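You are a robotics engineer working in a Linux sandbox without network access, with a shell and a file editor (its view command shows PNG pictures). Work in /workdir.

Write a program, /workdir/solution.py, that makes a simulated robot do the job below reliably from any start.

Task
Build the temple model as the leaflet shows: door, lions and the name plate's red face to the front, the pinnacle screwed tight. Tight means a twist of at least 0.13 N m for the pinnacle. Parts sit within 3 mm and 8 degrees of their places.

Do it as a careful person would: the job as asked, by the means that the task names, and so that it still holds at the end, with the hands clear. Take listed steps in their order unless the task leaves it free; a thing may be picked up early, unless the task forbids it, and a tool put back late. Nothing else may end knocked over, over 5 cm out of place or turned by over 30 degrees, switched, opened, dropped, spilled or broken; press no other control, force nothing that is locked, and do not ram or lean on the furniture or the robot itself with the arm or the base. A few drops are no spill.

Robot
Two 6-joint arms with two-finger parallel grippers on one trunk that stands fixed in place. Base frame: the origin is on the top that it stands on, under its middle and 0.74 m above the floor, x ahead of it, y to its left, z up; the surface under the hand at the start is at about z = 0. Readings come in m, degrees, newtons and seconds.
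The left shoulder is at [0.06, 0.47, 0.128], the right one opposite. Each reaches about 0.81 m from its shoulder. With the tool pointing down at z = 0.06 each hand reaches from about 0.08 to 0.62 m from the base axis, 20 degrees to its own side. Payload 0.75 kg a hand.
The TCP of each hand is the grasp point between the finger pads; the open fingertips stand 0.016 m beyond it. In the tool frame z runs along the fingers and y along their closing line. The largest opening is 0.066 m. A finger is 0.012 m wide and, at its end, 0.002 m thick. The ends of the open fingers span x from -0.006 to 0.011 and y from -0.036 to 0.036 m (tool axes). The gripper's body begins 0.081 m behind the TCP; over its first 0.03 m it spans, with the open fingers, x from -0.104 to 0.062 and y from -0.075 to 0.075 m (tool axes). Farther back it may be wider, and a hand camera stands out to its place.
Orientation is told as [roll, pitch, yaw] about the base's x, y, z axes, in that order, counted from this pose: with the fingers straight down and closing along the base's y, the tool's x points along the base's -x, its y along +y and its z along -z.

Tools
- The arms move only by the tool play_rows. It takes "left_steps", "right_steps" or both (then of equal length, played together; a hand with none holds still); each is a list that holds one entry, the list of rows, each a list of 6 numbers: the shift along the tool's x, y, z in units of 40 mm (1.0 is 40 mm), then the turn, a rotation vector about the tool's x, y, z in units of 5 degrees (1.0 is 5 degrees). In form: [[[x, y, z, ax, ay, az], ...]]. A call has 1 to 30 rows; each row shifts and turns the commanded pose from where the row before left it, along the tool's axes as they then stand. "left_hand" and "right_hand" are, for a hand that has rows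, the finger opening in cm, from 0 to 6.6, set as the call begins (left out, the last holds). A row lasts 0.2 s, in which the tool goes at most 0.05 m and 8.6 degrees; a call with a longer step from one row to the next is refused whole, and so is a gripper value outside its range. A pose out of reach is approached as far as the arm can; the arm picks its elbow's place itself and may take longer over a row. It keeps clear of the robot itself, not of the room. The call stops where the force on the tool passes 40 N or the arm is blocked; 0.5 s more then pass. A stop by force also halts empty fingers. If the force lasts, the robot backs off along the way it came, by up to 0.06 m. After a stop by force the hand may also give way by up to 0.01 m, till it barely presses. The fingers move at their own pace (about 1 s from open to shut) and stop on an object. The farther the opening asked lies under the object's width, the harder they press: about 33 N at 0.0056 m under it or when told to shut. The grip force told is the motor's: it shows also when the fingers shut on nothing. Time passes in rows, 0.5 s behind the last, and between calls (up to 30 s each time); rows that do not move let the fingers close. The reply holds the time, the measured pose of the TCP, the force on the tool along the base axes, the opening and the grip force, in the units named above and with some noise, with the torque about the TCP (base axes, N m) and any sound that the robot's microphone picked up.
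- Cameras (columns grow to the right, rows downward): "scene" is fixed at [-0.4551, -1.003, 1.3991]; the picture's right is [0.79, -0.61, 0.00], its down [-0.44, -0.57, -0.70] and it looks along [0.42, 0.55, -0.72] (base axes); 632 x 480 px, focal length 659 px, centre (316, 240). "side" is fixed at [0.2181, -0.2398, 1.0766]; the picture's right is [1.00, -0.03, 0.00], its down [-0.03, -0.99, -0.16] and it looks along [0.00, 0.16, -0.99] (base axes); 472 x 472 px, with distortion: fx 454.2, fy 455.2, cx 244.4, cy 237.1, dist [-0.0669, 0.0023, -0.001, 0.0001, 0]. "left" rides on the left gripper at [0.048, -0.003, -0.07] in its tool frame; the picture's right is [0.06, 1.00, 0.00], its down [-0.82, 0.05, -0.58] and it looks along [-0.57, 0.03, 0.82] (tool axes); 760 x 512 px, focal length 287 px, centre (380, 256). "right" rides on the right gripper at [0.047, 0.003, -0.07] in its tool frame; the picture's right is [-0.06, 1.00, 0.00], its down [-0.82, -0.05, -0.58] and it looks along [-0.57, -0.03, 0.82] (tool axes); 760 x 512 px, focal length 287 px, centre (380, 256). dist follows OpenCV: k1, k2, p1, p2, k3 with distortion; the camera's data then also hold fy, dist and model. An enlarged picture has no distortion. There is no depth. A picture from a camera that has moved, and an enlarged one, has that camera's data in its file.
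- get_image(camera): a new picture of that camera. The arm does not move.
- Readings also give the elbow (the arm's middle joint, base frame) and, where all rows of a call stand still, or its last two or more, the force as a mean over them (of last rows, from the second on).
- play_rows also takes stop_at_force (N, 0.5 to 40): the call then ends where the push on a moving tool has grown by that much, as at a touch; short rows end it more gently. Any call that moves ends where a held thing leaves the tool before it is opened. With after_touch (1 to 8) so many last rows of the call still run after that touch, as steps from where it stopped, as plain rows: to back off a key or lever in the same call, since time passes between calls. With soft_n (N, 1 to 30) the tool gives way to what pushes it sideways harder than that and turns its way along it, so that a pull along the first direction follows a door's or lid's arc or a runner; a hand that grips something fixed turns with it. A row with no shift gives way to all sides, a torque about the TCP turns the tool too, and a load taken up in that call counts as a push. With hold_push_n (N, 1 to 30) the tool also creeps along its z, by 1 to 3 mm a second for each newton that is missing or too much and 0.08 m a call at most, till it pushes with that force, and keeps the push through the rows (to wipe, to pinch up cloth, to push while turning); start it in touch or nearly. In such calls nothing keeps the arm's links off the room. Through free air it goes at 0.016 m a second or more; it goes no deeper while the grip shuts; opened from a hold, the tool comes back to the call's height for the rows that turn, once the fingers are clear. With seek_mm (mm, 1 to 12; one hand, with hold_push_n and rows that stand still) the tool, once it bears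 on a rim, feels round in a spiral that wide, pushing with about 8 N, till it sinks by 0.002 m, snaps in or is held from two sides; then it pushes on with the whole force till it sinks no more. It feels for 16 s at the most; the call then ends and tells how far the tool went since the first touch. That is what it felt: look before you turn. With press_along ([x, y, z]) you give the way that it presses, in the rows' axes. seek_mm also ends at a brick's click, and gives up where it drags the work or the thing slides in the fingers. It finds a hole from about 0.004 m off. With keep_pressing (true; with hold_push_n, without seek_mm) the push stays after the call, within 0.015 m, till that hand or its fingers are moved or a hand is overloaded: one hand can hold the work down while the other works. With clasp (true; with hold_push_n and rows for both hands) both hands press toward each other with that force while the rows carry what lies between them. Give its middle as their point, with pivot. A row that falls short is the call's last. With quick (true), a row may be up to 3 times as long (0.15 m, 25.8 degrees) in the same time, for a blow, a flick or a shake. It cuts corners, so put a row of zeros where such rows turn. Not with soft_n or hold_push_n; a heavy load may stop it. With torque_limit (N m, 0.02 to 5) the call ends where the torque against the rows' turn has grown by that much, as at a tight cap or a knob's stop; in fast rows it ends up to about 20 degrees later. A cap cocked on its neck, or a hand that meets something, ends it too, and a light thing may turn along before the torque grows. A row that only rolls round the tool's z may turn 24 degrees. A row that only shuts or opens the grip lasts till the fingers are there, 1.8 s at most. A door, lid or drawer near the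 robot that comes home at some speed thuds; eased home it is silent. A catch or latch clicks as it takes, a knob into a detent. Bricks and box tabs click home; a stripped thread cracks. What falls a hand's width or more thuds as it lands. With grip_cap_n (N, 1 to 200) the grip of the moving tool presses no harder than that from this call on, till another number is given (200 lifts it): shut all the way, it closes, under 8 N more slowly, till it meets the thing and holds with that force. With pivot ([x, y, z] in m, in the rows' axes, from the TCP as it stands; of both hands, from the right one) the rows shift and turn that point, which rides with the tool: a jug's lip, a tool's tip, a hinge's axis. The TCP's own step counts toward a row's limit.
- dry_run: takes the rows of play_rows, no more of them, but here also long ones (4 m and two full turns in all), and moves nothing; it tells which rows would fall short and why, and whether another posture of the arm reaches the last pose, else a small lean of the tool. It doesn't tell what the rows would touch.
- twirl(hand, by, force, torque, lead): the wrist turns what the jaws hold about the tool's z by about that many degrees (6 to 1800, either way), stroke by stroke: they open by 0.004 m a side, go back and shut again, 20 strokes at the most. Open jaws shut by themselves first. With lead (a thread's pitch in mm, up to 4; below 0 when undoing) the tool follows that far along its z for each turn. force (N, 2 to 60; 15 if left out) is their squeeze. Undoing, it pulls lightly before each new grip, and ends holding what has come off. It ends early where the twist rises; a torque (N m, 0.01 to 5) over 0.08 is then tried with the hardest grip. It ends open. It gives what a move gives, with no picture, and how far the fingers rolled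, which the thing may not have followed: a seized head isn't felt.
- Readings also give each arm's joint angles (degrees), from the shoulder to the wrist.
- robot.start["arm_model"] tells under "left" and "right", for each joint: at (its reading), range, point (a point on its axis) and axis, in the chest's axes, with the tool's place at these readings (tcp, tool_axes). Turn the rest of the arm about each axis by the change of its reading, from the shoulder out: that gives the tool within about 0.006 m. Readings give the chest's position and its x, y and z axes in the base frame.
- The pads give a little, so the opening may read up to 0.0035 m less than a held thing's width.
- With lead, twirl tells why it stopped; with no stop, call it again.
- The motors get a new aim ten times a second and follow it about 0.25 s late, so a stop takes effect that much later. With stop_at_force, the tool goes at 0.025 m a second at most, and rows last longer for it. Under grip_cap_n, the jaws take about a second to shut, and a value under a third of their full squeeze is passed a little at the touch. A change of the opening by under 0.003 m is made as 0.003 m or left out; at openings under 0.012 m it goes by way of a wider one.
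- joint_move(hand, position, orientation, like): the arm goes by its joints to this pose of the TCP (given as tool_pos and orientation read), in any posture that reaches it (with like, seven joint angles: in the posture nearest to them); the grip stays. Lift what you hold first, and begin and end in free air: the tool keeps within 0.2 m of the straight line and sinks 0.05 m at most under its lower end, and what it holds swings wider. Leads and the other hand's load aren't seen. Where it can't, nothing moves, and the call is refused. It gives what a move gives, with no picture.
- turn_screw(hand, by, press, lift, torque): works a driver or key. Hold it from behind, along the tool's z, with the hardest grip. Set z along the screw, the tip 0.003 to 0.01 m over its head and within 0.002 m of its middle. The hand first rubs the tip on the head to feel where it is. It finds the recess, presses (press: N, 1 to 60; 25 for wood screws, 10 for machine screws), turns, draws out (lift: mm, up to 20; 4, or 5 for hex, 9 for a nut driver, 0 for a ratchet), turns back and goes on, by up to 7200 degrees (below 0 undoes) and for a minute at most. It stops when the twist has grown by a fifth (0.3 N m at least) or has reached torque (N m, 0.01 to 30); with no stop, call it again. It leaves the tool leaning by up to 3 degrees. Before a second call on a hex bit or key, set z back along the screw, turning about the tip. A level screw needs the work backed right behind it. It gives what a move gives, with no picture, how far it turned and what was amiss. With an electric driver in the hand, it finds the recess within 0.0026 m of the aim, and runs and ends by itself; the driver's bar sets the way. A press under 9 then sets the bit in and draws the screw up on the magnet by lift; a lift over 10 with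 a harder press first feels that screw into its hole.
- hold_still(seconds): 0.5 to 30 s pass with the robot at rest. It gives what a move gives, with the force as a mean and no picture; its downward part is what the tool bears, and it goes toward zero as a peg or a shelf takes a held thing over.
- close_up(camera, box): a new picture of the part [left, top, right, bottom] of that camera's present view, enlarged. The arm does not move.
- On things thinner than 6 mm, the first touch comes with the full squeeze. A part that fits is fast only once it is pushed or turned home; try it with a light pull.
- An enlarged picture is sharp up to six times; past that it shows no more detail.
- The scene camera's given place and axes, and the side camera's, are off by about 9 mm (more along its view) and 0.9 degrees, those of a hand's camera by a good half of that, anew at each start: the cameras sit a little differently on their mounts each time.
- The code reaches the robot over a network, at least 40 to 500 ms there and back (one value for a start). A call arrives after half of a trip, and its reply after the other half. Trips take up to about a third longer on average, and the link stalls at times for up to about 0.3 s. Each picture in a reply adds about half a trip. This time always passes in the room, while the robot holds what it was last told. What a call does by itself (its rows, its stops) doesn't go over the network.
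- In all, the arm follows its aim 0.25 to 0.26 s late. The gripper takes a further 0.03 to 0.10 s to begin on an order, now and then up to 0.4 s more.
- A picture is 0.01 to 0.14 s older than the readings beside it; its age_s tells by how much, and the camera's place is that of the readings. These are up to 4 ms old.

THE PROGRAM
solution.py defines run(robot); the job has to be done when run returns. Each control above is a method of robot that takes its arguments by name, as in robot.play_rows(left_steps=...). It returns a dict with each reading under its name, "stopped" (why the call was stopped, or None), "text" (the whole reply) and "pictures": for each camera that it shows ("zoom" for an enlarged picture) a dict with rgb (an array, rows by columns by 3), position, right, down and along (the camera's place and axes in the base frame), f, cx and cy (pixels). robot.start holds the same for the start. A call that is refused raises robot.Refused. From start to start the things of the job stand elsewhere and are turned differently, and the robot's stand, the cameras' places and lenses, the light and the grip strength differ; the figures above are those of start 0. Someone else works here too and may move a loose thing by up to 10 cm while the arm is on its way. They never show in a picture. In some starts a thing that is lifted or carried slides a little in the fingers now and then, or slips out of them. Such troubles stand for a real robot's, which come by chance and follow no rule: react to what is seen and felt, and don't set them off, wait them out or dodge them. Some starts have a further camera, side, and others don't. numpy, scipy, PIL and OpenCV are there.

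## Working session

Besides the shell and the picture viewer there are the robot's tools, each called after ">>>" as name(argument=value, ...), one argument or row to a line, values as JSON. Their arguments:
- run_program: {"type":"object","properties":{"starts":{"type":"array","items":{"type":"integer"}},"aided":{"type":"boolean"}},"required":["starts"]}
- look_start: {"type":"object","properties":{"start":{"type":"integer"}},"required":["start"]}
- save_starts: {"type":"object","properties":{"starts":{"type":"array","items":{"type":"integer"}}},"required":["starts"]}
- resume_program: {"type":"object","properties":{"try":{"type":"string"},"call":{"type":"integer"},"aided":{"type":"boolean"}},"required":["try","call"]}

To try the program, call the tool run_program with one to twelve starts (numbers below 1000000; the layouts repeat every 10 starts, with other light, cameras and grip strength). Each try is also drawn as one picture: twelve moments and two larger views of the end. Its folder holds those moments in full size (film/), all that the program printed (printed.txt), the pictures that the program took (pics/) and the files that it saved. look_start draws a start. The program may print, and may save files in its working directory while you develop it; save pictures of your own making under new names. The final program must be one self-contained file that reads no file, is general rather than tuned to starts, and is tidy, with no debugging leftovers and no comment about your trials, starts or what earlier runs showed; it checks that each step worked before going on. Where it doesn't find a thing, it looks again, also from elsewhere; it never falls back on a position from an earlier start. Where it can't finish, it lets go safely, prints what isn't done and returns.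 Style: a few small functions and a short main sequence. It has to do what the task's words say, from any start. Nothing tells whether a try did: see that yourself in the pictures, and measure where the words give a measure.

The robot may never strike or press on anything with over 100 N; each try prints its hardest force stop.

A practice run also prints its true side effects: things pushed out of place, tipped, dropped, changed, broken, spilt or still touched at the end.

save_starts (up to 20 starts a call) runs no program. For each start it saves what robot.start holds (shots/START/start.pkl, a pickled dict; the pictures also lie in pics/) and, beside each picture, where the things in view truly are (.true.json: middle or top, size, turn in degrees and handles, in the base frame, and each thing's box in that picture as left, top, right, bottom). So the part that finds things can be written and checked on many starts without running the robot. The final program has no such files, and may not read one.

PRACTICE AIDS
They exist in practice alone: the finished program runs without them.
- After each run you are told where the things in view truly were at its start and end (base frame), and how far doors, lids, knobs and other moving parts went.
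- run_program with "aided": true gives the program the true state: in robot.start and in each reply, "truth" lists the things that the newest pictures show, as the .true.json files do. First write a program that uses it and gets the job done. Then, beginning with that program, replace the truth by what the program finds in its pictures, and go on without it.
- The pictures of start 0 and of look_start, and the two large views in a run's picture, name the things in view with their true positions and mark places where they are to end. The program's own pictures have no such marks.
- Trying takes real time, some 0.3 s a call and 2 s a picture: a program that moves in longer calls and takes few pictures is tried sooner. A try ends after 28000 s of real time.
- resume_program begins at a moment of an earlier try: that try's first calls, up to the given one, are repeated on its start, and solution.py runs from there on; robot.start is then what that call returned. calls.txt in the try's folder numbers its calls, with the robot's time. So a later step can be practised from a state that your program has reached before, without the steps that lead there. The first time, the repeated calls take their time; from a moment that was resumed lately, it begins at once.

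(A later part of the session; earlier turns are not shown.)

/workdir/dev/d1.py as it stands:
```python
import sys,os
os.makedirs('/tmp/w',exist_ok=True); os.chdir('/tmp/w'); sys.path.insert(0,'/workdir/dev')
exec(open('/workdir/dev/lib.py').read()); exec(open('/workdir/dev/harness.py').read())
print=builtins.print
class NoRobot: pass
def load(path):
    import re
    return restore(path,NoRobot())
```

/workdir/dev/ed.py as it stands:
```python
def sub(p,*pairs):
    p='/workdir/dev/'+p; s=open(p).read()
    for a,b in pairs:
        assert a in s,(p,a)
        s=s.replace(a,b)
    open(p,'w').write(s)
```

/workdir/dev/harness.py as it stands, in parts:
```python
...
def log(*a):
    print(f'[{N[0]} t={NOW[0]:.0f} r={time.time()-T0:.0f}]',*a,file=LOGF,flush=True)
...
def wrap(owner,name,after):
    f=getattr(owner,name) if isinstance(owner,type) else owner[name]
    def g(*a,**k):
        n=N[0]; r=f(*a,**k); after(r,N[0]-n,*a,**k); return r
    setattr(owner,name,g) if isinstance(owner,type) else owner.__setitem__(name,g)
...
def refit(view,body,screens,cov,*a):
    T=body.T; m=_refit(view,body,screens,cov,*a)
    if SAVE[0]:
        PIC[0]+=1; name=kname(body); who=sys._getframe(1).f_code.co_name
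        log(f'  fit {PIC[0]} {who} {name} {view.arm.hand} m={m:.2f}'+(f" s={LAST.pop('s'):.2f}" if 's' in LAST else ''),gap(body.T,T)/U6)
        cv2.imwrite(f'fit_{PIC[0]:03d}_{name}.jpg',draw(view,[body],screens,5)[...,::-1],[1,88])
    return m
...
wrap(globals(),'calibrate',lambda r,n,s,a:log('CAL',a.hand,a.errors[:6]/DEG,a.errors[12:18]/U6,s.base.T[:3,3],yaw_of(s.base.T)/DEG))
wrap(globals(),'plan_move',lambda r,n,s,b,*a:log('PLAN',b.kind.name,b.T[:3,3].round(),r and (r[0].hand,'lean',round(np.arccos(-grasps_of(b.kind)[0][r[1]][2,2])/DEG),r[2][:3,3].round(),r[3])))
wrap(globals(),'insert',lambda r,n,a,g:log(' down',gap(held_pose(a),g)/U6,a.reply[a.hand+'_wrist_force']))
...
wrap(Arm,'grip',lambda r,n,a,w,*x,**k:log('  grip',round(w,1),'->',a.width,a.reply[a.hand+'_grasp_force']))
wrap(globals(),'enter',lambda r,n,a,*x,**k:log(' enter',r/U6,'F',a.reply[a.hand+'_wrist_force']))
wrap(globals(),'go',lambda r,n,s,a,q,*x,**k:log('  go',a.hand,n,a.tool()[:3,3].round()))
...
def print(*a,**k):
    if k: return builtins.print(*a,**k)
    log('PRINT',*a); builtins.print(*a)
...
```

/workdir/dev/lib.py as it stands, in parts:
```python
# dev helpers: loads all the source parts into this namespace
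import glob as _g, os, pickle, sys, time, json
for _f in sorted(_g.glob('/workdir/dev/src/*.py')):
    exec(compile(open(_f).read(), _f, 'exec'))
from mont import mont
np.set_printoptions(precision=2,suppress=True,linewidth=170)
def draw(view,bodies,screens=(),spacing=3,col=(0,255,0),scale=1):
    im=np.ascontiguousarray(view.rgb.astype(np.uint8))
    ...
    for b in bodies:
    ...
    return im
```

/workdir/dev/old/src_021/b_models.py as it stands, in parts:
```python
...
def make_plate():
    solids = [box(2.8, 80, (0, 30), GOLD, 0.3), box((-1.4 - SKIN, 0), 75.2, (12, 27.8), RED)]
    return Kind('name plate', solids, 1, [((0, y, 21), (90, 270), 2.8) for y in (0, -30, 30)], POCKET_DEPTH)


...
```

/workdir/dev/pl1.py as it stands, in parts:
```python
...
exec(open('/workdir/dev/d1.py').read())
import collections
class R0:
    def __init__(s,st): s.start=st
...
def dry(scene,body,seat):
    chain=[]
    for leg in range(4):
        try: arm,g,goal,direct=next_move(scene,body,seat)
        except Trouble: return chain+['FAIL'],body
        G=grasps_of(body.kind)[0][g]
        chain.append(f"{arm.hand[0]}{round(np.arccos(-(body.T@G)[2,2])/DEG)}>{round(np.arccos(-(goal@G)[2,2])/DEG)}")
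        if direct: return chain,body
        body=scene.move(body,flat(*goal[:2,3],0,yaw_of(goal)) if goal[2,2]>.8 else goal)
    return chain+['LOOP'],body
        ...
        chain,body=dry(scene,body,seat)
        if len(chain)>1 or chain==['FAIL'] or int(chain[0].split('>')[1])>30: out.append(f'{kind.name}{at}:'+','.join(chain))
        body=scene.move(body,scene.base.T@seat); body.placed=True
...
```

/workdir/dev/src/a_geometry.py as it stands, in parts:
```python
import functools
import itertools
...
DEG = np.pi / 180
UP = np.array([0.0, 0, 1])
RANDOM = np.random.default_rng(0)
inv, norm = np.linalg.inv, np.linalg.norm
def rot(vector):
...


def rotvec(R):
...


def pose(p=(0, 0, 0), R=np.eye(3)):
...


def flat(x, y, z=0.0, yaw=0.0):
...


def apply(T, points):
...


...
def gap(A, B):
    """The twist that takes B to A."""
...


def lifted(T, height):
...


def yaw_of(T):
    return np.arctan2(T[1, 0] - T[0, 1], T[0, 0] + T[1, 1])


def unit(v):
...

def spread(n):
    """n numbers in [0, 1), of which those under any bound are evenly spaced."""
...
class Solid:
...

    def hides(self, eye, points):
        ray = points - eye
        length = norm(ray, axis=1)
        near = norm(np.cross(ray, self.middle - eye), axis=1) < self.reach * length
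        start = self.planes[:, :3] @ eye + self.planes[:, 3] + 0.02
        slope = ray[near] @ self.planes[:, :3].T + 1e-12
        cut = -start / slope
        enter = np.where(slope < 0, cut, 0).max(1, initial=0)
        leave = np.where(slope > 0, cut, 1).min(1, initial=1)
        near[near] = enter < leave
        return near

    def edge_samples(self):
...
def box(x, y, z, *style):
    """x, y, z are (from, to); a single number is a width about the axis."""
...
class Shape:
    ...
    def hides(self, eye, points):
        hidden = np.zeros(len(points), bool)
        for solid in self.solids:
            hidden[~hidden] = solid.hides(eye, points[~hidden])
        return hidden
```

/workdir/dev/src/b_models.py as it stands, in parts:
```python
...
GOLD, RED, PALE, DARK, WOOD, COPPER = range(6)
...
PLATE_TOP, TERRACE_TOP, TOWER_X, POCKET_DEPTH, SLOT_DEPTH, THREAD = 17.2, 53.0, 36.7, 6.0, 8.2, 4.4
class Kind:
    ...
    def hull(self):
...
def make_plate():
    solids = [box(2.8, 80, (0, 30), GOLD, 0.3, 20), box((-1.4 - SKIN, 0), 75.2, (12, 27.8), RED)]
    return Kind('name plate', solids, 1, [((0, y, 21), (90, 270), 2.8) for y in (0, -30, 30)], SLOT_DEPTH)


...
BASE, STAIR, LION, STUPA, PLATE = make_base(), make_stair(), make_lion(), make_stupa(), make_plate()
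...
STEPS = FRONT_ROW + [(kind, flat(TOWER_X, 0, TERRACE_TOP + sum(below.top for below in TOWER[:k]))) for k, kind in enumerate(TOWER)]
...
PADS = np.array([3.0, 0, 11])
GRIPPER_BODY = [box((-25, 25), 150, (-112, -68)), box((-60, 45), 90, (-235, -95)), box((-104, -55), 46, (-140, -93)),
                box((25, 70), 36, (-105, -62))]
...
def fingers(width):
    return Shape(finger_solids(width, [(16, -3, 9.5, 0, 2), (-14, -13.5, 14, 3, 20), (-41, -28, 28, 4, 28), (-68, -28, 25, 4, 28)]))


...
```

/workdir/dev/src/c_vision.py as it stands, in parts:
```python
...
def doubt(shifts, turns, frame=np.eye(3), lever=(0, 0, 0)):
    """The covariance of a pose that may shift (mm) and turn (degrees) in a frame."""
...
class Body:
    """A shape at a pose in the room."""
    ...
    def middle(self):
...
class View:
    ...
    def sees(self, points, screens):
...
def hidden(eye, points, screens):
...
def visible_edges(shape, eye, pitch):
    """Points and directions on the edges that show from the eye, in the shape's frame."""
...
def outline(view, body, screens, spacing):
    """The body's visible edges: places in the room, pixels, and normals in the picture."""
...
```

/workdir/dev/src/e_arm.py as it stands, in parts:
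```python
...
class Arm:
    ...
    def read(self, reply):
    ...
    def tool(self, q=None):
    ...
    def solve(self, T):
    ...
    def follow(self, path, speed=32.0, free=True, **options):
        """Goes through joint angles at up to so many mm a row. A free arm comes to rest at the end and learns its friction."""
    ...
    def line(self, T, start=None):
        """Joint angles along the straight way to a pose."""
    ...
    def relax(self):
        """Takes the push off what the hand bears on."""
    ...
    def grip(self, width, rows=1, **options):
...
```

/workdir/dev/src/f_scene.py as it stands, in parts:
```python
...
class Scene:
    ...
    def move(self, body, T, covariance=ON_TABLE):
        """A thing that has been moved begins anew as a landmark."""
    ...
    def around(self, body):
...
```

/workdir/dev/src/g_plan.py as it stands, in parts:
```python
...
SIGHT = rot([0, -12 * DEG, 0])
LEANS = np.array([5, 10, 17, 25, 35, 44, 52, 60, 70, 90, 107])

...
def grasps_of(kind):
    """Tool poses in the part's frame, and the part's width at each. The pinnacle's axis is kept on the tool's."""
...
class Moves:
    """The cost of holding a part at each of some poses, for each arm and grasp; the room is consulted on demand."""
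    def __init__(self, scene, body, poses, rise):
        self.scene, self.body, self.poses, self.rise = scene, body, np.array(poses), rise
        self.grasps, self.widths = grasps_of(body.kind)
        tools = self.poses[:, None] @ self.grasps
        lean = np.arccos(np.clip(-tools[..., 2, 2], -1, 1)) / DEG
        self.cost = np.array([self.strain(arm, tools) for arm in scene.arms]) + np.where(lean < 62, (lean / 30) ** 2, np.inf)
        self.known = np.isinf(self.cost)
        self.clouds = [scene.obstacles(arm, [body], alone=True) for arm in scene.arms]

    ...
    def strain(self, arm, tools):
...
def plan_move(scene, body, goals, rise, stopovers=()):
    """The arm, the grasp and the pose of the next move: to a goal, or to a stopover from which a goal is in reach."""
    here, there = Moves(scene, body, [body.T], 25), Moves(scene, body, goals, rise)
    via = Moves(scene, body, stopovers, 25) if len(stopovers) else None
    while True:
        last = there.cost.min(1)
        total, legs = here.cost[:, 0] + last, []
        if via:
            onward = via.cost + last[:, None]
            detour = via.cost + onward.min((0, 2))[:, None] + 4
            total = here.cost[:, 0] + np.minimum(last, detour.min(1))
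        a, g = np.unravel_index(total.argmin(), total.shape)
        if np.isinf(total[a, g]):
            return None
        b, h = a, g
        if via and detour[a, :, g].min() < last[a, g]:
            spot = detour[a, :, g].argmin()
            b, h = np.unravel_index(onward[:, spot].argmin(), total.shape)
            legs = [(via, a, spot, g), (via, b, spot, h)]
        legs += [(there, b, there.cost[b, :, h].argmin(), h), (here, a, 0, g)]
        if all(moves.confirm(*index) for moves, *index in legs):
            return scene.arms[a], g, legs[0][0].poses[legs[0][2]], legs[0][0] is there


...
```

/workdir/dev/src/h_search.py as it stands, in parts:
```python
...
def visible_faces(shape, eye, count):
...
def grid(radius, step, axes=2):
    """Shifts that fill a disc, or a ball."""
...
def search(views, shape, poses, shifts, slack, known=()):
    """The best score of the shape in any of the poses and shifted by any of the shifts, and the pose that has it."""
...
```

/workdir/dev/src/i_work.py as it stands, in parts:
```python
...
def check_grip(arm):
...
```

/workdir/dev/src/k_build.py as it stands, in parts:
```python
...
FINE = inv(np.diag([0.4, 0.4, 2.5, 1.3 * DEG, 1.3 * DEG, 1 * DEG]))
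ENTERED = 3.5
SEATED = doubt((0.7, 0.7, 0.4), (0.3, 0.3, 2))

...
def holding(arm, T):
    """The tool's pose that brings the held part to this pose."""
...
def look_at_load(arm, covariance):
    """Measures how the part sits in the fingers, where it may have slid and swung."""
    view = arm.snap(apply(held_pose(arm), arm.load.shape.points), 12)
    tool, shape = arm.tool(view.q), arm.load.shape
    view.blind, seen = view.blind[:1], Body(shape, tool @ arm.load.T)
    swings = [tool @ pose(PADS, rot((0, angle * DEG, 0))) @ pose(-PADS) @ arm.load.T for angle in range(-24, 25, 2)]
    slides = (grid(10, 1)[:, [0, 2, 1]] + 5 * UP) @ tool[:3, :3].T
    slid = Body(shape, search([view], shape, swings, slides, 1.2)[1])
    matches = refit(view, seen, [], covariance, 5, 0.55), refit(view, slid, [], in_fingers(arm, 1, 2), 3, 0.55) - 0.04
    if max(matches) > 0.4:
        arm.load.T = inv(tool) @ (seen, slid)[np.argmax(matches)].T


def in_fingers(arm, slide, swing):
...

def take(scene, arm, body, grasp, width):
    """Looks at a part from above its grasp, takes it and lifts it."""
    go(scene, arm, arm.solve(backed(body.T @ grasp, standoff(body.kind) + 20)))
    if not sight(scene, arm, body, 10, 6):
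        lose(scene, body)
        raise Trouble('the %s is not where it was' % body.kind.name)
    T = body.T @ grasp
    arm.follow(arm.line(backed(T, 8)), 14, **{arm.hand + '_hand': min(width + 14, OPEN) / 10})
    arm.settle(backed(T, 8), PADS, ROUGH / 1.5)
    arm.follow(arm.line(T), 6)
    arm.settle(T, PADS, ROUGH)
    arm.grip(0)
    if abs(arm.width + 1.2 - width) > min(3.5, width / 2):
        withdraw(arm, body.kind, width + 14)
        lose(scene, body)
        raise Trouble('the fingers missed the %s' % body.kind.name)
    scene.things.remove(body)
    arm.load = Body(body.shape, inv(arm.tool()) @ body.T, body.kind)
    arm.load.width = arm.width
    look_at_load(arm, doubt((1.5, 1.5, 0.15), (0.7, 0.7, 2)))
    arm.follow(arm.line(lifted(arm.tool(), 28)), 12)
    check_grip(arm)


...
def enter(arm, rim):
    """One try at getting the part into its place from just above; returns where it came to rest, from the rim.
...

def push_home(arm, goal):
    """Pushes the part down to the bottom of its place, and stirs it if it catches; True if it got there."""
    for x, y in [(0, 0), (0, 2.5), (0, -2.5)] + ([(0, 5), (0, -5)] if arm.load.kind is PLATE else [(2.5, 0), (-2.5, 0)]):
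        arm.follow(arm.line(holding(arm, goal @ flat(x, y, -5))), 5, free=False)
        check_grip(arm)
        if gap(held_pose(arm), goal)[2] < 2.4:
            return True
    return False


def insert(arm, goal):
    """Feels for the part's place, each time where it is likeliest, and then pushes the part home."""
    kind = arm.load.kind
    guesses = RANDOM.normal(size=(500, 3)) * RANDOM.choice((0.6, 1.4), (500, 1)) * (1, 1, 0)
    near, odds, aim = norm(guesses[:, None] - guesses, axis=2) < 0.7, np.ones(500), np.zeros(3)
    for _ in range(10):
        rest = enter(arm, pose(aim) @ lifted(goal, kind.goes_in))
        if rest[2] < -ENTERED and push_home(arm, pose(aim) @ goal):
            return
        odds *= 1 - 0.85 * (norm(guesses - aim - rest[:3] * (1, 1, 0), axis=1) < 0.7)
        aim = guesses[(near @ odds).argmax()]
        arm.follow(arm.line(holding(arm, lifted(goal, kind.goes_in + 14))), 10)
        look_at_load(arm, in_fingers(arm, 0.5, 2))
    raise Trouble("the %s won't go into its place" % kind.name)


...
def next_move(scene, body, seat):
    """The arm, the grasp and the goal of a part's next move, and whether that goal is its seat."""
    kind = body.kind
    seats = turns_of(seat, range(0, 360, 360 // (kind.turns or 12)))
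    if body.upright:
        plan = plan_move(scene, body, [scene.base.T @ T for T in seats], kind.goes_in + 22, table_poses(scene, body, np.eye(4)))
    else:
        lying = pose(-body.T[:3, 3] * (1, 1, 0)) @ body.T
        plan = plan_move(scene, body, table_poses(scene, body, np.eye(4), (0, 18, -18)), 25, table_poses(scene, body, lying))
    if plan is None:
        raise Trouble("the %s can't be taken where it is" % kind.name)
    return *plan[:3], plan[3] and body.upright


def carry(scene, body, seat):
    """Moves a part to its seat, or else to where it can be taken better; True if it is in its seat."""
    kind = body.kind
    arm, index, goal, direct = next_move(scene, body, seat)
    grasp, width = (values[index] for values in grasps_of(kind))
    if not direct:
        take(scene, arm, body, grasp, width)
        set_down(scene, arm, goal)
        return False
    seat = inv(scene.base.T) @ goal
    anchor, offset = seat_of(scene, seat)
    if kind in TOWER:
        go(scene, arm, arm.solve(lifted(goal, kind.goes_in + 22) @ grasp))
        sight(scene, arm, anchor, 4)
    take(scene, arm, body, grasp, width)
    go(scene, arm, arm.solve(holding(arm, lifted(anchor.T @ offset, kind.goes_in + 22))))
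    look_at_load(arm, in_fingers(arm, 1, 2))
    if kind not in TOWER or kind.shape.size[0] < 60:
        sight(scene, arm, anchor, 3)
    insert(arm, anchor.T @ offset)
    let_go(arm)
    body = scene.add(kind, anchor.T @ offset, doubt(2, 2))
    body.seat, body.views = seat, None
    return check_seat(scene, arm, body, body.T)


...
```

View /workdir/runs/022_start44/film/00_0s.png

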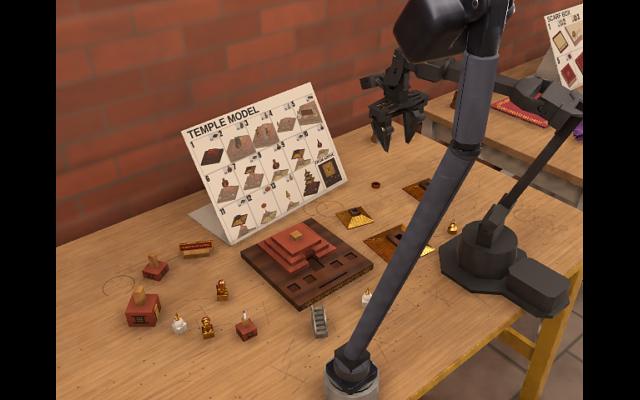

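```bash
cd /workdir/runs; for f in $(grep -l "slipped\|ound" */log.txt); do grep -H -B0 "slipped\|LOOKED_FOR [^l]\|LOOKED_FOR l[ioa]\|TEXT" $f | cut -c1-230; done | head -40; echo; grep -h "SLID" 019*/log.txt 020*/log.txt | grep -v plate | cut -c1-110 | head -30
```

```text
019_start33/log.txt:[481 t=911 r=708] PRINT the middle storey slipped out of the fingers
--
019_start33/log.txt:[542 t=1032 r=780] TEXT heard: thud
019_start33/log.txt:[542 t=1032 r=780] PRINT the middle roof slipped out of the fingers
019_start37/log.txt:[425 t=810 r=614] TEXT heard: thud
019_start37/log.txt:[425 t=810 r=614] PRINT the small roof slipped out of the fingers
020_start41/log.txt:[129 t=241 r=425] PRINT the lion slipped out of the fingers
--
020_start41/log.txt:[152 t=286 r=482] LOOKED_FOR lion [163.  51. 104.] found [184.  27.  11.] 6 91 truth [('guard', [0.214, 0.031, 0.011], -82.0, 91), ('guard', [0.264, -0.11, 0.037], -90.0, 0)]
--
020_start41/log.txt:[467 t=820 r=1093] PRINT the small roof slipped out of the fingers
--
020_start41/log.txt:[479 t=841 r=1120] LOOKED_FOR small roof [ 549. -528.   31.] found [ 547. -526.    0.] 32 0 truth [('small', [0.552, -0.525, 0.013], 122.0, 0)]
020_start42/log.txt:[418 t=774 r=1004] LOOKED_FOR small roof [ 437. -461.   12.] found [ 428. -527.    0.] 44 0 truth [('small', [0.433, -0.524, 0.013], -45.0, 0)]
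020_start43/log.txt:[449 t=880 r=1117] LOOKED_FOR small roof [ 458. -541.   12.] found [ 433. -482.    0.] 18 0 truth [('small', [0.437, -0.482, 0.013], -163.0, 0)]
020_start46/log.txt:[315 t=610 r=756] LOOKED_FOR large roof [ 242. -374.   14.] found [ 251. -403.    0.] 0 0 truth [('large', [0.254, -0.401, 0.015], 92.0, 0)]
022_start40/log.txt:[489 t=898 r=963] LOOKED_FOR name plate [178. -48.  24.] found [580. 538.  30.] 0 180 truth [('name ', [0.176, -0.031, 0.03], -90.0, 12)]
022_start43/log.txt:[433 t=881 r=903] LOOKED_FOR name plate [ 224. -150.   24.] found [624. 438.   0.] -146 0 truth [('name ', [0.227, -0.146, 0.029], -89.0, 7)]
--
022_start43/log.txt:[447 t=922 r=938] LOOKED_FOR name plate [624. 438.  15.] found [624. 437.   0.] -146 0 truth [('name ', [0.227, -0.146, 0.029], -89.0, 7)]
--
022_start43/log.txt:[477 t=991 r=1017] LOOKED_FOR name plate [624. 437.  15.] found [592. -15.   5.] 12 0 truth [('name ', [0.227, -0.146, 0.029], -89.0, 7)]
022_start47/log.txt:[501 t=946 r=1047] LOOKED_FOR name plate [232. -53.  24.] found [172. -55.   1.] -176 90 truth [('name ', [0.183, -0.052, 0.002], -87.0, 90)]

[188 t=360 r=555]   SLID lion [ 0.11  0.03 -2.61 -0.31  0.09 -0.05]
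[137 t=264 r=435]   SLID lion [-0.06  0.7  -0.3   2.43  0.18 -0.06]
[327 t=631 r=784]   SLID large roof [-0.15 -0.07 -3.82 -0.06  0.26  0.06]
[353 t=677 r=843]   SLID middle storey [ -0.25  -0.05 -11.72  -0.03   0.52  -0.13]
[445 t=835 r=1059]   SLID small roof [ 0.17 -0.28 -3.6  -0.43  0.13 -0.09]
[509 t=941 r=1216]   SLID pinnacle [-2.13  2.61 -0.03  0.38 -0.07 -1.19]
[522 t=964 r=1257]   SLID pinnacle [-1.23 -0.7   0.24 -2.88  5.35 -0.66]
[562 t=1024 r=1389]   SLID pinnacle [-0.79 -0.44  0.42 -1.98  3.56 -0.07]
[366 t=626 r=803]   SLID middle storey [-0.02  0.03 -2.14  0.08  0.03  0.03]
[388 t=665 r=846]   SLID middle storey [ 0.17  0.21 -6.61  0.42  0.21  0.21]
[468 t=783 r=1015]   SLID small roof [-0.02  0.14 -4.17  0.21 -0.12 -0.15]
```

```bash
cd /workdir/dev; cp old/src_021/a_geometry.py src/; cat > _e.py <<'E'
from ed import sub
sub('src/b_models.py',
('box(2.8, 80, (0, 30), GOLD, 0.3, 20)','box(2.8, 80, (0, 30), GOLD, 0.3)'),
('box((-25, 25), 150, (-112, -68))','box((-25, 25), 150, (-112, -80))'),
('(-68, -28, 25, 4, 28)','(-80, -28, 25, 4, 36)'))
sub('src/g_plan.py',
('''    """The arm, the grasp and the pose of the next move: to a goal, or to a stopover from which a goal is in reach."""
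    here, there = Moves(scene, body, [body.T], 25), Moves(scene, body, goals, rise)
''','''    """The next move: to a goal, or to a stopover from which a goal is in reach. The fingers may rock the plate as they shut."""
    angles = np.array([0, 7, -7, 14, -14] if body.kind is PLATE else [0])
    rocks = [swung(21 * UP, angle * DEG) for angle in angles]
    here, there = Moves(scene, body, body.T @ rocks, 25), Moves(scene, body, goals, rise)
    here.cost += np.abs(angles)[:, None] / 5
'''),
('total, legs = here.cost[:, 0] + last, []','total, legs = here.cost.min(1) + last, []'),
('total = here.cost[:, 0] + np.minimum','total = here.cost.min(1) + np.minimum'),
('''        legs += [(there, b, there.cost[b, :, h].argmin(), h), (here, a, 0, g)]
''','''        legs += [(there, b, there.cost[b, :, h].argmin(), h), (here, a, here.cost[a, :, g].argmin(), g)]
'''),
('''            return scene.arms[a], g, legs[0][0].poses[legs[0][2]], legs[0][0] is there
''','''            moves, _, goal, _ = legs[0]
            return Move(scene.arms[a], rocks[legs[-1][2]], here.grasps[g], here.widths[g], moves.poses[goal], moves is there)
'''),
('''LEANS = np''','''Move = collections.namedtuple('Move', 'arm rock grasp width goal direct')
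LEANS = np'''))
sub('src/a_geometry.py',
('import functools','import collections\nimport functools'),
('''def yaw_of(T):''','''def swung(pivot, angle):
    """A turn about the y axis through a point."""
    return pose(pivot, rot((0, angle, 0))) @ pose(-pivot)


def yaw_of(T):'''))
sub('src/k_build.py',
('''    """Measures how the part sits in the fingers, where it may have slid and swung."""
''','''    """Measures how the part sits in the fingers, where it may have slid and swung. Of the plate, only an edge shows."""
'''),
('''    swings = [tool @ pose(PADS, rot((0, angle * DEG, 0))) @ pose(-PADS) @ arm.load.T for angle in range(-24, 25, 2)]
    slides = (grid(10, 1)[:, [0, 2, 1]] + 5 * UP) @ tool[:3, :3].T
    slid = Body(shape, search([view], shape, swings, slides, 1.2)[1])
    matches = refit(view, seen, [], covariance, 5, 0.55), refit(view, slid, [], in_fingers(arm, 1, 2), 3, 0.55) - 0.04
    if max(matches) > 0.4:
        arm.load.T = inv(tool) @ (seen, slid)[np.argmax(matches)].T
''','''    if arm.load.kind is PLATE:
        match = refit(view, seen, [], doubt((0.1, 1, 0.1), (1.5, 0.1, 1.5), tool[:3, :3]), 5, 0.55)
    else:
        swings = [tool @ swung(PADS, angle * DEG) @ arm.load.T for angle in range(-24, 25, 2)]
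        slides = (grid(10, 1)[:, [0, 2, 1]] + 5 * UP) @ tool[:3, :3].T
        slid = Body(shape, search([view], shape, swings, slides, 1.2)[1])
        matches = refit(view, seen, [], covariance, 5, 0.55), refit(view, slid, [], in_fingers(arm, 1, 2), 3, 0.55) - 0.04
        match, seen = max(matches), (seen, slid)[np.argmax(matches)]
    if match > 0.4:
        arm.load.T = inv(tool) @ seen.T
'''),
('''def take(scene, arm, body, grasp, width):
    """Looks at a part from above its grasp, takes it and lifts it."""
''','''def take(scene, body, move):
    """Looks at a part from above its grasp, takes it and lifts it."""
    arm, grasp, width = move.arm, move.rock @ move.grasp, move.width
'''),
('inv(arm.tool()) @ body.T, body.kind)','inv(arm.tool()) @ body.T @ move.rock, body.kind)'),
('''    for x, y in [(0, 0), (0, 2.5), (0, -2.5)] + ([(0, 5), (0, -5)] if arm.load.kind is PLATE else [(2.5, 0), (-2.5, 0)]):
''','''    if arm.load.kind is PLATE:
        return rub(arm, [pose(y * goal[:3, 1] + z * UP) @ arm.tool() for y, z in ZIGZAG])
    for x, y in [(0, 0), (0, 2), (0, -2), (2, 0), (-2, 0)]:
'''),
('''def push_home(arm, goal):''','''def rub(arm, poses):
    """Goes through these poses of the tool with so light a grip that the part slides wherever it bears on something."""
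    arm.relax()
    arm.grip(0, grip_cap_n=LIGHT)
    arm.follow(arm.solve(np.array(poses)), 4, free=False)
    arm.relax()
    arm.grip(0, grip_cap_n=200)
    check_grip(arm)
    return True


def square_plate(arm, goal):
    """Stands the plate on the base before its slot, which takes out any slide or swing in the fingers."""
    stand = holding(arm, goal @ flat(-7, 0, SLOT_DEPTH))
    arm.follow(arm.line(lifted(stand, 12)), 10)
    rub(arm, [lifted(stand, -1.5)])
    arm.follow(arm.line(lifted(stand, 7)), 7)
    look_at_load(arm, None)


def push_home(arm, goal):'''),
('''        rest = enter(arm, pose(aim)''','''        if kind is PLATE:
            square_plate(arm, goal)
        rest = enter(arm, pose(aim)'''),
('ENTERED = 3.5\n','ENTERED, LIGHT = 3.5, 5\nZIGZAG = [(4.5, -1), (4.5, -2.5), (-4.5, -2.5), (-4.5, -4), (0, -4)]\n'),
('''    """The arm, the grasp and the goal of a part's next move, and whether that goal is its seat."""''','''    """A part's next move, which is direct if it ends in the seat."""'''),
('    return *plan[:3], plan[3] and body.upright','    return plan._replace(direct=plan.direct and body.upright)'),
('''    kind = body.kind
    arm, index, goal, direct = next_move(scene, body, seat)
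    grasp, width = (values[index] for values in grasps_of(kind))
    if not direct:
        take(scene, arm, body, grasp, width)
''','''    move = next_move(scene, body, seat)
    kind, arm, goal = body.kind, move.arm, move.goal
    if not move.direct:
        take(scene, body, move)
'''),
('+ 22) @ grasp))','+ 22) @ move.grasp))'),
('    take(scene, arm, body, grasp, width)\n','    take(scene, body, move)\n'))
sub('harness.py',("r and (r[0].hand,'lean',round(np.arccos(-grasps_of(b.kind)[0][r[1]][2,2])/DEG),r[2][:3,3].round(),r[3])","r and (r.arm.hand,'lean',round(np.arccos(-(b.T@r.grasp)[2,2])/DEG),round(np.arccos(-(r.goal@r.grasp)[2,2])/DEG),'rock',round(rotvec(r.rock[:3,:3])[1]/DEG),r.grasp[:3,3].round(),r.goal[:3,3].round(),r.direct)"),
("wrap(globals(),'enter'","wrap(globals(),'rub',lambda r,n,a,p:log(' rub',gap(a.tool(),p[-1])/U6,a.width))\nwrap(globals(),'enter'"))
sub('pl1.py',("try: arm,g,goal,direct=next_move(scene,body,seat)","try: arm,rock,G,w,goal,direct=next_move(scene,body,seat)"),("        G=grasps_of(body.kind)[0][g]\n",""),("{arm.hand[0]}","{arm.hand[0]}{'R'*int(abs(rock[0,2])/.12)}"),("or chain==['FAIL']","or chain==['FAIL'] or 'R' in chain[0]"))
E
python _e.py; export OMP_NUM_THREADS=1 OPENBLAS_NUM_THREADS=1; cat > t1.py <<'E'
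exec(open('/workdir/dev/d1.py').read())
for ck in ('022_start44/ck_153','022_start43/ck_77'):
    scene=load(f'/workdir/runs/{ck}.pkl')
    body=next(b for b in scene.things if b.kind is PLATE)
    t=time.time(); next_move(scene,body,STEPS[5][1]); print(time.time()-t,open('log.txt').read()[-150:])
E
python t1.py
```

```text
0.8811345100402832 [153 t=0 r=1] PLAN name plate [524.  35.   5.] ('left', 'lean', 17, 17, 'rock', -14, array([ 0., 30., 34.]), array([ 230., -150.,    9.]), True)

0.25423240661621094  True)
[77 t=0 r=2] PLAN name plate [591.  -6.   5.] ('left', 'lean', 35, 35, 'rock', -7, array([ 0., 39., 31.]), array([ 224., -150.,    9.]), True)
```

```bash
cd /workdir/dev; cat > _e.py <<'E'
from ed import sub
sub('src/g_plan.py',
('''        self.cost = np.array([self.strain(arm, tools) for arm in scene.arms]) + np.where(lean < 62, (lean / 30) ** 2, np.inf)
''','''        self.cost = np.array([self.strain(arm, tools) for arm in scene.arms]) + np.where(lean < 62, (lean / 30) ** 2, np.inf)
        self.cost += np.abs(self.grasps[:, 1] @ np.r_[PADS, 1]) / 40
'''))
sub('src/a_geometry.py',
('''    def hides(self, eye, points):
        ray = points - eye
        length = norm(ray, axis=1)
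        near = norm(np.cross(ray, self.middle - eye), axis=1) < self.reach * length
        start = self.planes[:, :3] @ eye + self.planes[:, 3] + 0.02
        slope = ray[near] @ self.planes[:, :3].T + 1e-12
        cut = -start / slope
        enter = np.where(slope < 0, cut, 0).max(1, initial=0)
        leave = np.where(slope > 0, cut, 1).min(1, initial=1)
        near[near] = enter < leave
        return near
''','''    def entry(self, eye, rays):
        """How far along each unit ray from the eye the solid begins; infinite where the ray misses it."""
        near = (rays @ (self.middle - eye)) ** 2 > ((self.middle - eye) ** 2).sum() - self.reach ** 2
        slope = rays[near] @ self.planes[:, :3].T + 1e-12
        cut = -(self.planes[:, :3] @ eye + self.planes[:, 3] + 0.02) / slope
        enter, found = np.where(slope < 0, cut, 0).max(1, initial=0), np.full(len(rays), np.inf)
        found[near] = np.where(enter < np.where(slope > 0, cut, np.inf).min(1, initial=np.inf), enter, np.inf)
        return found
'''),
('''        hidden = np.zeros(len(points), bool)
        for solid in self.solids:
            hidden[~hidden] = solid.hides(eye, points[~hidden])
        return hidden
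''','''        rays = unit(points - eye)
        return np.min([solid.entry(eye, rays) for solid in self.solids], axis=0) < norm(points - eye, axis=1)
'''))
E
python _e.py; cat > src/h_stray.py <<'E'


# ---------------------------------------------------------------- searching for a part that may lie anyhow

BEARINGS = Rotation.from_euler('yz', np.c_[np.arccos(np.linspace(-0.995, 0.995, 200)), 2 * np.pi * spread(200)]).apply(UP)
EDGE_COUNT, FACE_COUNT = 48, 24


@functools.lru_cache(None)
def aspects(shape):
    """What shows from each bearing: points a little along the edges, points on them, points on faces; and the faces' colours."""
    points, colours = [], []
    for eye in shape.middle + 250 * BEARINGS:
        edges = np.hstack(visible_edges(shape, eye, shape.reach / 16))
        edges, faces = (rows[np.linspace(0, len(rows) - 1, n).astype(int)]
                        for rows, n in ((edges, EDGE_COUNT), (visible_faces(shape, eye, 70), FACE_COUNT)))
        points.append(np.vstack([edges[:, :3] + edges[:, 3:], edges[:, :3], faces[:, :3]]))
        colours.append(faces[:, 7])
    return np.array(points, np.float32), np.array(colours, int)


class Backdrop(Window):
    """A window in which the known things hide what is behind them, and in which their own edges and colours count for little."""

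    def __init__(self, view, points, slack, known):
        super().__init__(view, points, slack, ())
        v, u = np.indices(self.free.shape).reshape(2, -1)
        rays = np.c_[((np.c_[u, v] + 0.5) / self.zoom - 0.5 + self.low - view.centre) / view.f, np.ones(len(u))]
        depth, colour, drawn = np.full(len(u), 1e4), np.full(len(u), -1), np.zeros_like(self.free)
        for body in known:
            back = inv(body.T) @ view.T
            ways = unit(rays) @ back[:3, :3].T
            for solid in body.shape.solids:
                entry = solid.entry(back[:3, 3], ways)
                colour[entry < depth], depth = DARK if solid.colour is None else solid.colour, np.minimum(depth, entry)
            pixels = self.pixels(outline(view, body, known, 1 / self.zoom)[0]) + 0.5
            drawn[tuple(np.clip(pixels.astype(int)[:, ::-1], 0, np.array(drawn.shape) - 1).T)] = 1
        self.depth = (depth / norm(rays, axis=1) + 2 * slack).reshape(drawn.shape) * self.free
        self.maps = np.vstack([self.edges * (1 - 0.7 * cv2.dilate(drawn, np.ones((3, 3)))),
                               self.colours - 0.5 * self.colours[colour, v, u].reshape(drawn.shape)])

    def rate(self, shape, poses):
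        """For each pose, the edge and colour evidence and the shares of the points that show."""
        sums, (points, colours) = np.zeros((2, 2, len(poses))), aspects(shape)
        middles = poses[:, :3, :3] @ shape.middle + poses[:, :3, 3]
        inside = np.flatnonzero(self.view.sees(middles, []))
        for some in np.array_split(inside, len(inside) // 2000 + 1):
            k = (np.einsum('nij,ni->nj', poses[some, :3, :3], self.view.T[:3, 3] - middles[some]) @ BEARINGS.T).argmax(1)
            T = (inv(self.view.T) @ poses[some]).astype(np.float32)
            x, y, z = (T[:, :3, :3] @ points[k].transpose(0, 2, 1) + T[:, :3, 3:]).transpose(1, 0, 2)
            u, v = (a / np.maximum(z, 1) * np.float32(self.view.f * self.zoom) + np.float32(b)
                    for a, b in zip((x, y), (self.view.centre - self.low + 0.5) * self.zoom))
            du, dv = (a[:, :EDGE_COUNT] - a[:, EDGE_COUNT:-FACE_COUNT] for a in (u, v))
            layers = np.c_[np.round(np.arctan2(du, -dv) / np.pi * BINS).astype(int) % BINS, BINS + colours[k]]
            v, u = (np.clip(a[:, EDGE_COUNT:], 0, size - 1).astype(int) for a, size in zip((v, u), self.depth.shape))
            shown = z[:, EDGE_COUNT:] < self.depth[v, u]
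            sums[..., some] = [[a[:, part].mean(1) for a in (self.maps[layers, v, u] * shown, shown)]
                               for part in (slice(EDGE_COUNT), slice(EDGE_COUNT, None))]
        return sums


def stirred(poses, shape, shifts, turns):
    """The poses, each shifted and turned about the shape's middle at random."""
    moves = np.tile(np.eye(4), (len(poses), 1, 1))
    moves[:, :3, :3] = Rotation.from_rotvec(RANDOM.normal(size=(len(poses), 3)) * turns).as_matrix()
    poses = poses @ pose(shape.middle) @ moves @ pose(-shape.middle)
    poses[:, :3, 3] += RANDOM.normal(size=(len(poses), 3)) * shifts
    return poses


def strewn(kind, cells, count):
    """Poses in which the part may have come to lie on these cells: half in one of its rests, half anyhow."""
    rests = np.array(kind.rests)[RANDOM.integers(len(kind.rests), size=count // 2), :3, :3]
    spins = Rotation.from_rotvec(np.outer(RANDOM.uniform(0, 2 * np.pi, len(rests)), UP)).as_matrix()
    poses = np.tile(np.eye(4), (2 * len(rests), 1, 1))
    poses[:, :3, :3] = np.vstack([spins @ rests, Rotation.from_quat(RANDOM.normal(size=(len(rests), 4))).as_matrix()])
    poses[:, :3, 3] = cells[RANDOM.integers(len(cells), size=len(poses))] - poses[:, :3, :3] @ kind.shape.middle * (1, 1, 0)
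    poses[:, 2, 3] -= (poses[:, 2, :3] @ kind.hull.points.T).min(1)
    return poses


def hunt(views, shape, poses, known):
    """The best score and pose that some of these poses lead to; the field is halved and refined round by round."""
    flips = [pose(shape.middle, R) @ pose(-shape.middle) for R in Rotation.create_group('D4').as_matrix()]
    coarse = np.clip(shape.reach / 8, 2.5, 6)
    for level, slack in enumerate((coarse, coarse / 2, coarse / 3.3)):
        middles = poses[:, :3, :3] @ shape.middle + poses[:, :3, 3]
        span = box(*zip(middles.min(0) - shape.reach - 2 * slack, middles.max(0) + shape.reach + 2 * slack)).points
        windows = [Backdrop(view, span, slack, known) for view in views if view.sees(middles[::len(poses) // 500 + 1], []).any()]

        def rate(trials):
            sums = sum((window.rate(shape, trials) for window in windows), np.zeros((2, 2, len(trials))))
            return (2, 0.5) @ (sums[:, 0] / (sums[:, 1] + 0.3))

        score = rate(poses)
        for count in 1024 >> 3 * level + np.arange(3):
            seeds = poses[score.argsort()[::-1][:count]]
            trials = np.repeat(seeds, 8192 // count // (level + 1), axis=0)
            step = slack * RANDOM.uniform(0.2, 1.2, (len(trials), 1))
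            trials = trials @ np.array(flips)[RANDOM.integers(8, size=len(trials)) * (RANDOM.random(len(trials)) < 0.25)]
            trials = np.concatenate([seeds[:, None], stirred(trials, shape, step, 1.3 * step / shape.reach).reshape(len(seeds), -1, 4, 4)], 1)
            scores = rate(trials.reshape(-1, 4, 4)).reshape(len(seeds), -1)
            poses, score = trials[np.arange(len(seeds)), scores.argmax(1)], scores.max(1)
    return score.max(), poses[score.argmax()]
E
export OMP_NUM_THREADS=1 OPENBLAS_NUM_THREADS=1; cat > h1.py <<'E'
exec(open('/workdir/dev/d1.py').read())
print(Rotation.create_group('D4').as_rotvec().round(2)[:3])
scene=load(f'/workdir/runs/{sys.argv[1]}.pkl'); ims=[]
for body in scene.things:
    if not body.kind.grips: continue
    views=body.views; k=body.kind; t=time.time(); aspects(k.shape); t1=time.time()-t; t=time.time()
    cells=FLOOR[norm(FLOOR[:,:2]-body.middle[:2]-(40,30),axis=1)<130]
    s,T=hunt(views,k.shape,strewn(k,cells,100000),scene.around(body))
    print(k.name,round(t1,1),round(time.time()-t,1),round(s,2),gap(T,body.T)[:3],round(np.arccos(min(1,T[:3,2]@body.T[:3,2]))/DEG),round(yaw_of(inv(body.T)@T)/DEG),flush=True)
E
python h1.py 022_start43/ck_77
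```

```text
[[0.   0.   0.  ]
 [0.   0.   1.57]
 [0.   0.   3.14]]
large roof 0.2 3.4 1.35 [-0.17  0.01  0.53] 1 0
middle roof 0.2 3.0 1.25 [-0.82  0.28  0.65] 1 90
small roof 0.2 2.8 1.32 [ 0.06 -0.16 -0.94] 0 0
ground storey 0.2 3.4 1.4 [-0.16 -0.05 -0.28] 0 -180
middle storey 0.1 3.0 1.28 [-0.33 -0.15  0.23] 1 -1
top storey 0.2 3.7 1.26 [-0.06  0.24  0.54] 0 180
stair 0.3 4.3 1.2 [-0.26  0.38 -0.52] 0 1
stupa 0.2 3.6 1.31 [ 0.53  0.32 -0.57] 1 -92
stupa 0.0 3.0 1.26 [ 0.61  1.   -0.01] 2 90
name plate 0.1 3.6 1.24 [ 1.29 -0.11 -2.21] 1 1
lion 0.3 2.8 0.99 [ 0.49 -0.22  0.84] 2 3
lion 0.0 4.1 1.08 [-0.81 -0.25 -0.3 ] 2 -1
pinnacle 0.2 3.4 1.25 [1.17 0.46 1.08] 1 -177
lotus ring 0.2 3.1 1.36 [0.28 0.42 0.57] 1 146
```

```bash
cd /workdir/dev; export OMP_NUM_THREADS=1 OPENBLAS_NUM_THREADS=1; cat > h2.py <<'E'
exec(open('/workdir/dev/d1.py').read())
for d in sys.argv[2:]:
    ck=sorted(_g.glob(f'/workdir/runs/{d}/ck_*.pkl'),key=lambda f:int(f.split('_')[-1][:-4]))[0]
    scene=load(ck); truth=[b for b in scene.things if b is not scene.base]
    views=next(b for b in truth if b.kind is LARGE_ROOF).views
    known=[scene.base]; out=[]; t=time.time()
    for k in [LEAFLET]+LOOSE:
        cands=[b for b in truth if b.kind is k and b not in known]
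        if k.grips:
            s,T=hunt(views,k.shape,strewn(k,FLOOR,int(sys.argv[1])),known)
            b=min(cands,key=lambda b:norm(b.middle-apply(T,k.shape.middle))); e=norm(b.middle-apply(T,k.shape.middle)); a=np.arccos(min(1,T[:3,2]@b.T[:3,2]))/DEG
            out.append(f'{s:.2f}' if e<3 and a<8 else f'[{k.name} {s:.2f} {e:.0f}mm {a:.0f}deg]')
        else: b=cands[0]
        known.append(b)
    print(d,len(views),round(time.time()-t),' '.join(out),flush=True)
E
(python h2.py 200000 020_start40 020_start41 020_start42 > o1.txt 2>&1 &) ; python h2.py 200000 020_start43 020_start44 020_start45; sleep 20; cat o1.txt
```

```text
bash:  6052 Killed                     python h2.py 200000 020_start43 020_start44 020_start45
```

```bash
sleep 200; cat /workdir/dev/o1.txt; ps aux | grep h2.py | head -3; free -m
```

```text
020_start40 32 490 1.44 1.29 1.43 1.27 1.31 1.25 1.26 1.24 1.18 [name plate 1.14 414mm 68deg] 1.10 1.08 1.12 1.42
agent     6080  0.0  0.0   4320  2664 ?        S    02:38   0:00 grep h2.py
               total        used        free      shared  buff/cache   available
Mem:            3984        1416        2622          13         140        2568
Swap:              0           0           0
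```

```bash
pkill -f h2.py; cd /workdir/dev; export OMP_NUM_THREADS=1 OPENBLAS_NUM_THREADS=1; cat > h3.py <<'E'
exec(open('/workdir/dev/d1.py').read())
for d in sys.argv[1:]:
    ck=sorted(_g.glob(f'/workdir/runs/{d}/ck_*.pkl'),key=lambda f:int(f.split('_')[-1][:-4]))[0]
    scene=load(ck); out=[]
    for b in scene.things:
        if not b.kind.grips: continue
        P=stirred(np.repeat([b.T],300,0),b.shape,.7,.01)
        S=sum(Backdrop(v,np.vstack([b.points-8,b.points+8]),1.5,scene.around(b)).rate(b.shape,P) for v in b.views if v.sees(b.middle[None],[])[0])
        r=S[:,0]/(S[:,1]+.3); k=r[0].argmax(); out.append(f'{b.kind.name[:5]} {r[0,k]:.2f}/{r[1,k]:.2f}')
    print(d[-2:],' '.join(out),flush=True)
E
python h3.py 020_start4{0,1,2,3,5,6,7,8,9}
```

```text
40 large 0.57/0.62 middl 0.46/0.65 small 0.55/0.64 groun 0.46/0.66 middl 0.46/0.70 top s 0.45/0.65 stair 0.45/0.70 stupa 0.39/0.76 stupa 0.38/0.70 name  0.46/0.45 lion 0.37/0.62 lion 0.38/0.60 pinna 0.35/0.66 lotus 0.48/0.74
41 large 0.56/0.56 middl 0.48/0.55 small 0.55/0.61 groun 0.50/0.55 middl 0.45/0.75 top s 0.44/0.74 stair 0.44/0.75 stupa 0.38/0.78 stupa 0.37/0.70 name  0.47/0.60 lion 0.38/0.53 lion 0.40/0.58 pinna 0.31/0.55 lotus 0.51/0.48
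42 large 0.56/0.63 middl 0.48/0.65 small 0.56/0.59 groun 0.48/0.56 middl 0.40/0.70 top s 0.45/0.67 stair 0.47/0.86 stupa 0.37/0.85 stupa 0.38/0.82 name  0.48/0.44 lion 0.35/0.57 lion 0.38/0.60 pinna 0.35/0.70 lotus 0.49/0.51
43 large 0.54/0.55 middl 0.45/0.57 small 0.53/0.55 groun 0.50/0.70 middl 0.48/0.67 top s 0.44/0.63 stair 0.44/0.59 stupa 0.41/0.76 stupa 0.42/0.70 name  0.51/0.45 lion 0.32/0.52 lion 0.40/0.48 pinna 0.39/0.65 lotus 0.53/0.42
45 large 0.52/0.72 middl 0.50/0.66 small 0.53/0.58 groun 0.49/0.58 middl 0.48/0.74 top s 0.46/0.69 stair 0.47/0.68 stupa 0.44/0.71 stupa 0.43/0.52 name  0.48/0.25 lion 0.40/0.56 lion 0.37/0.54 pinna 0.42/0.68 lotus 0.52/0.72
46 large 0.57/0.56 middl 0.47/0.60 small 0.55/0.57 groun 0.46/0.72 middl 0.41/0.69 top s 0.44/0.62 stair 0.47/0.79 stupa 0.40/0.82 stupa 0.43/0.78 name  0.53/0.38 lion 0.36/0.58 lion 0.34/0.51 pinna 0.38/0.70 lotus 0.51/0.59
47 large 0.58/0.56 middl 0.47/0.71 small 0.55/0.39 groun 0.45/0.70 middl 0.47/0.63 top s 0.36/0.69 stair 0.41/0.73 stupa 0.41/0.74 stupa 0.39/0.77 name  0.46/0.41 lion 0.36/0.60 lion 0.34/0.49 pinna 0.31/0.61 lotus 0.45/0.46
48 large 0.54/0.65 middl 0.51/0.60 small 0.53/0.64 groun 0.48/0.73 middl 0.47/0.71 top s 0.50/0.66 stair 0.46/0.58 stupa 0.41/0.76 stupa 0.43/0.73 name  0.45/0.29 lion 0.38/0.55 lion 0.38/0.51 pinna 0.38/0.63 lotus 0.55/0.54
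49 large 0.54/0.50 middl 0.51/0.61 small 0.55/0.45 groun 0.46/0.69 middl 0.49/0.63 top s 0.47/0.69 stair 0.48/0.79 stupa 0.39/0.74 stupa 0.39/0.71 name  0.44/0.42 lion 0.38/0.55 lion 0.37/0.58 pinna 0.42/0.69 lotus 0.50/0.58
```

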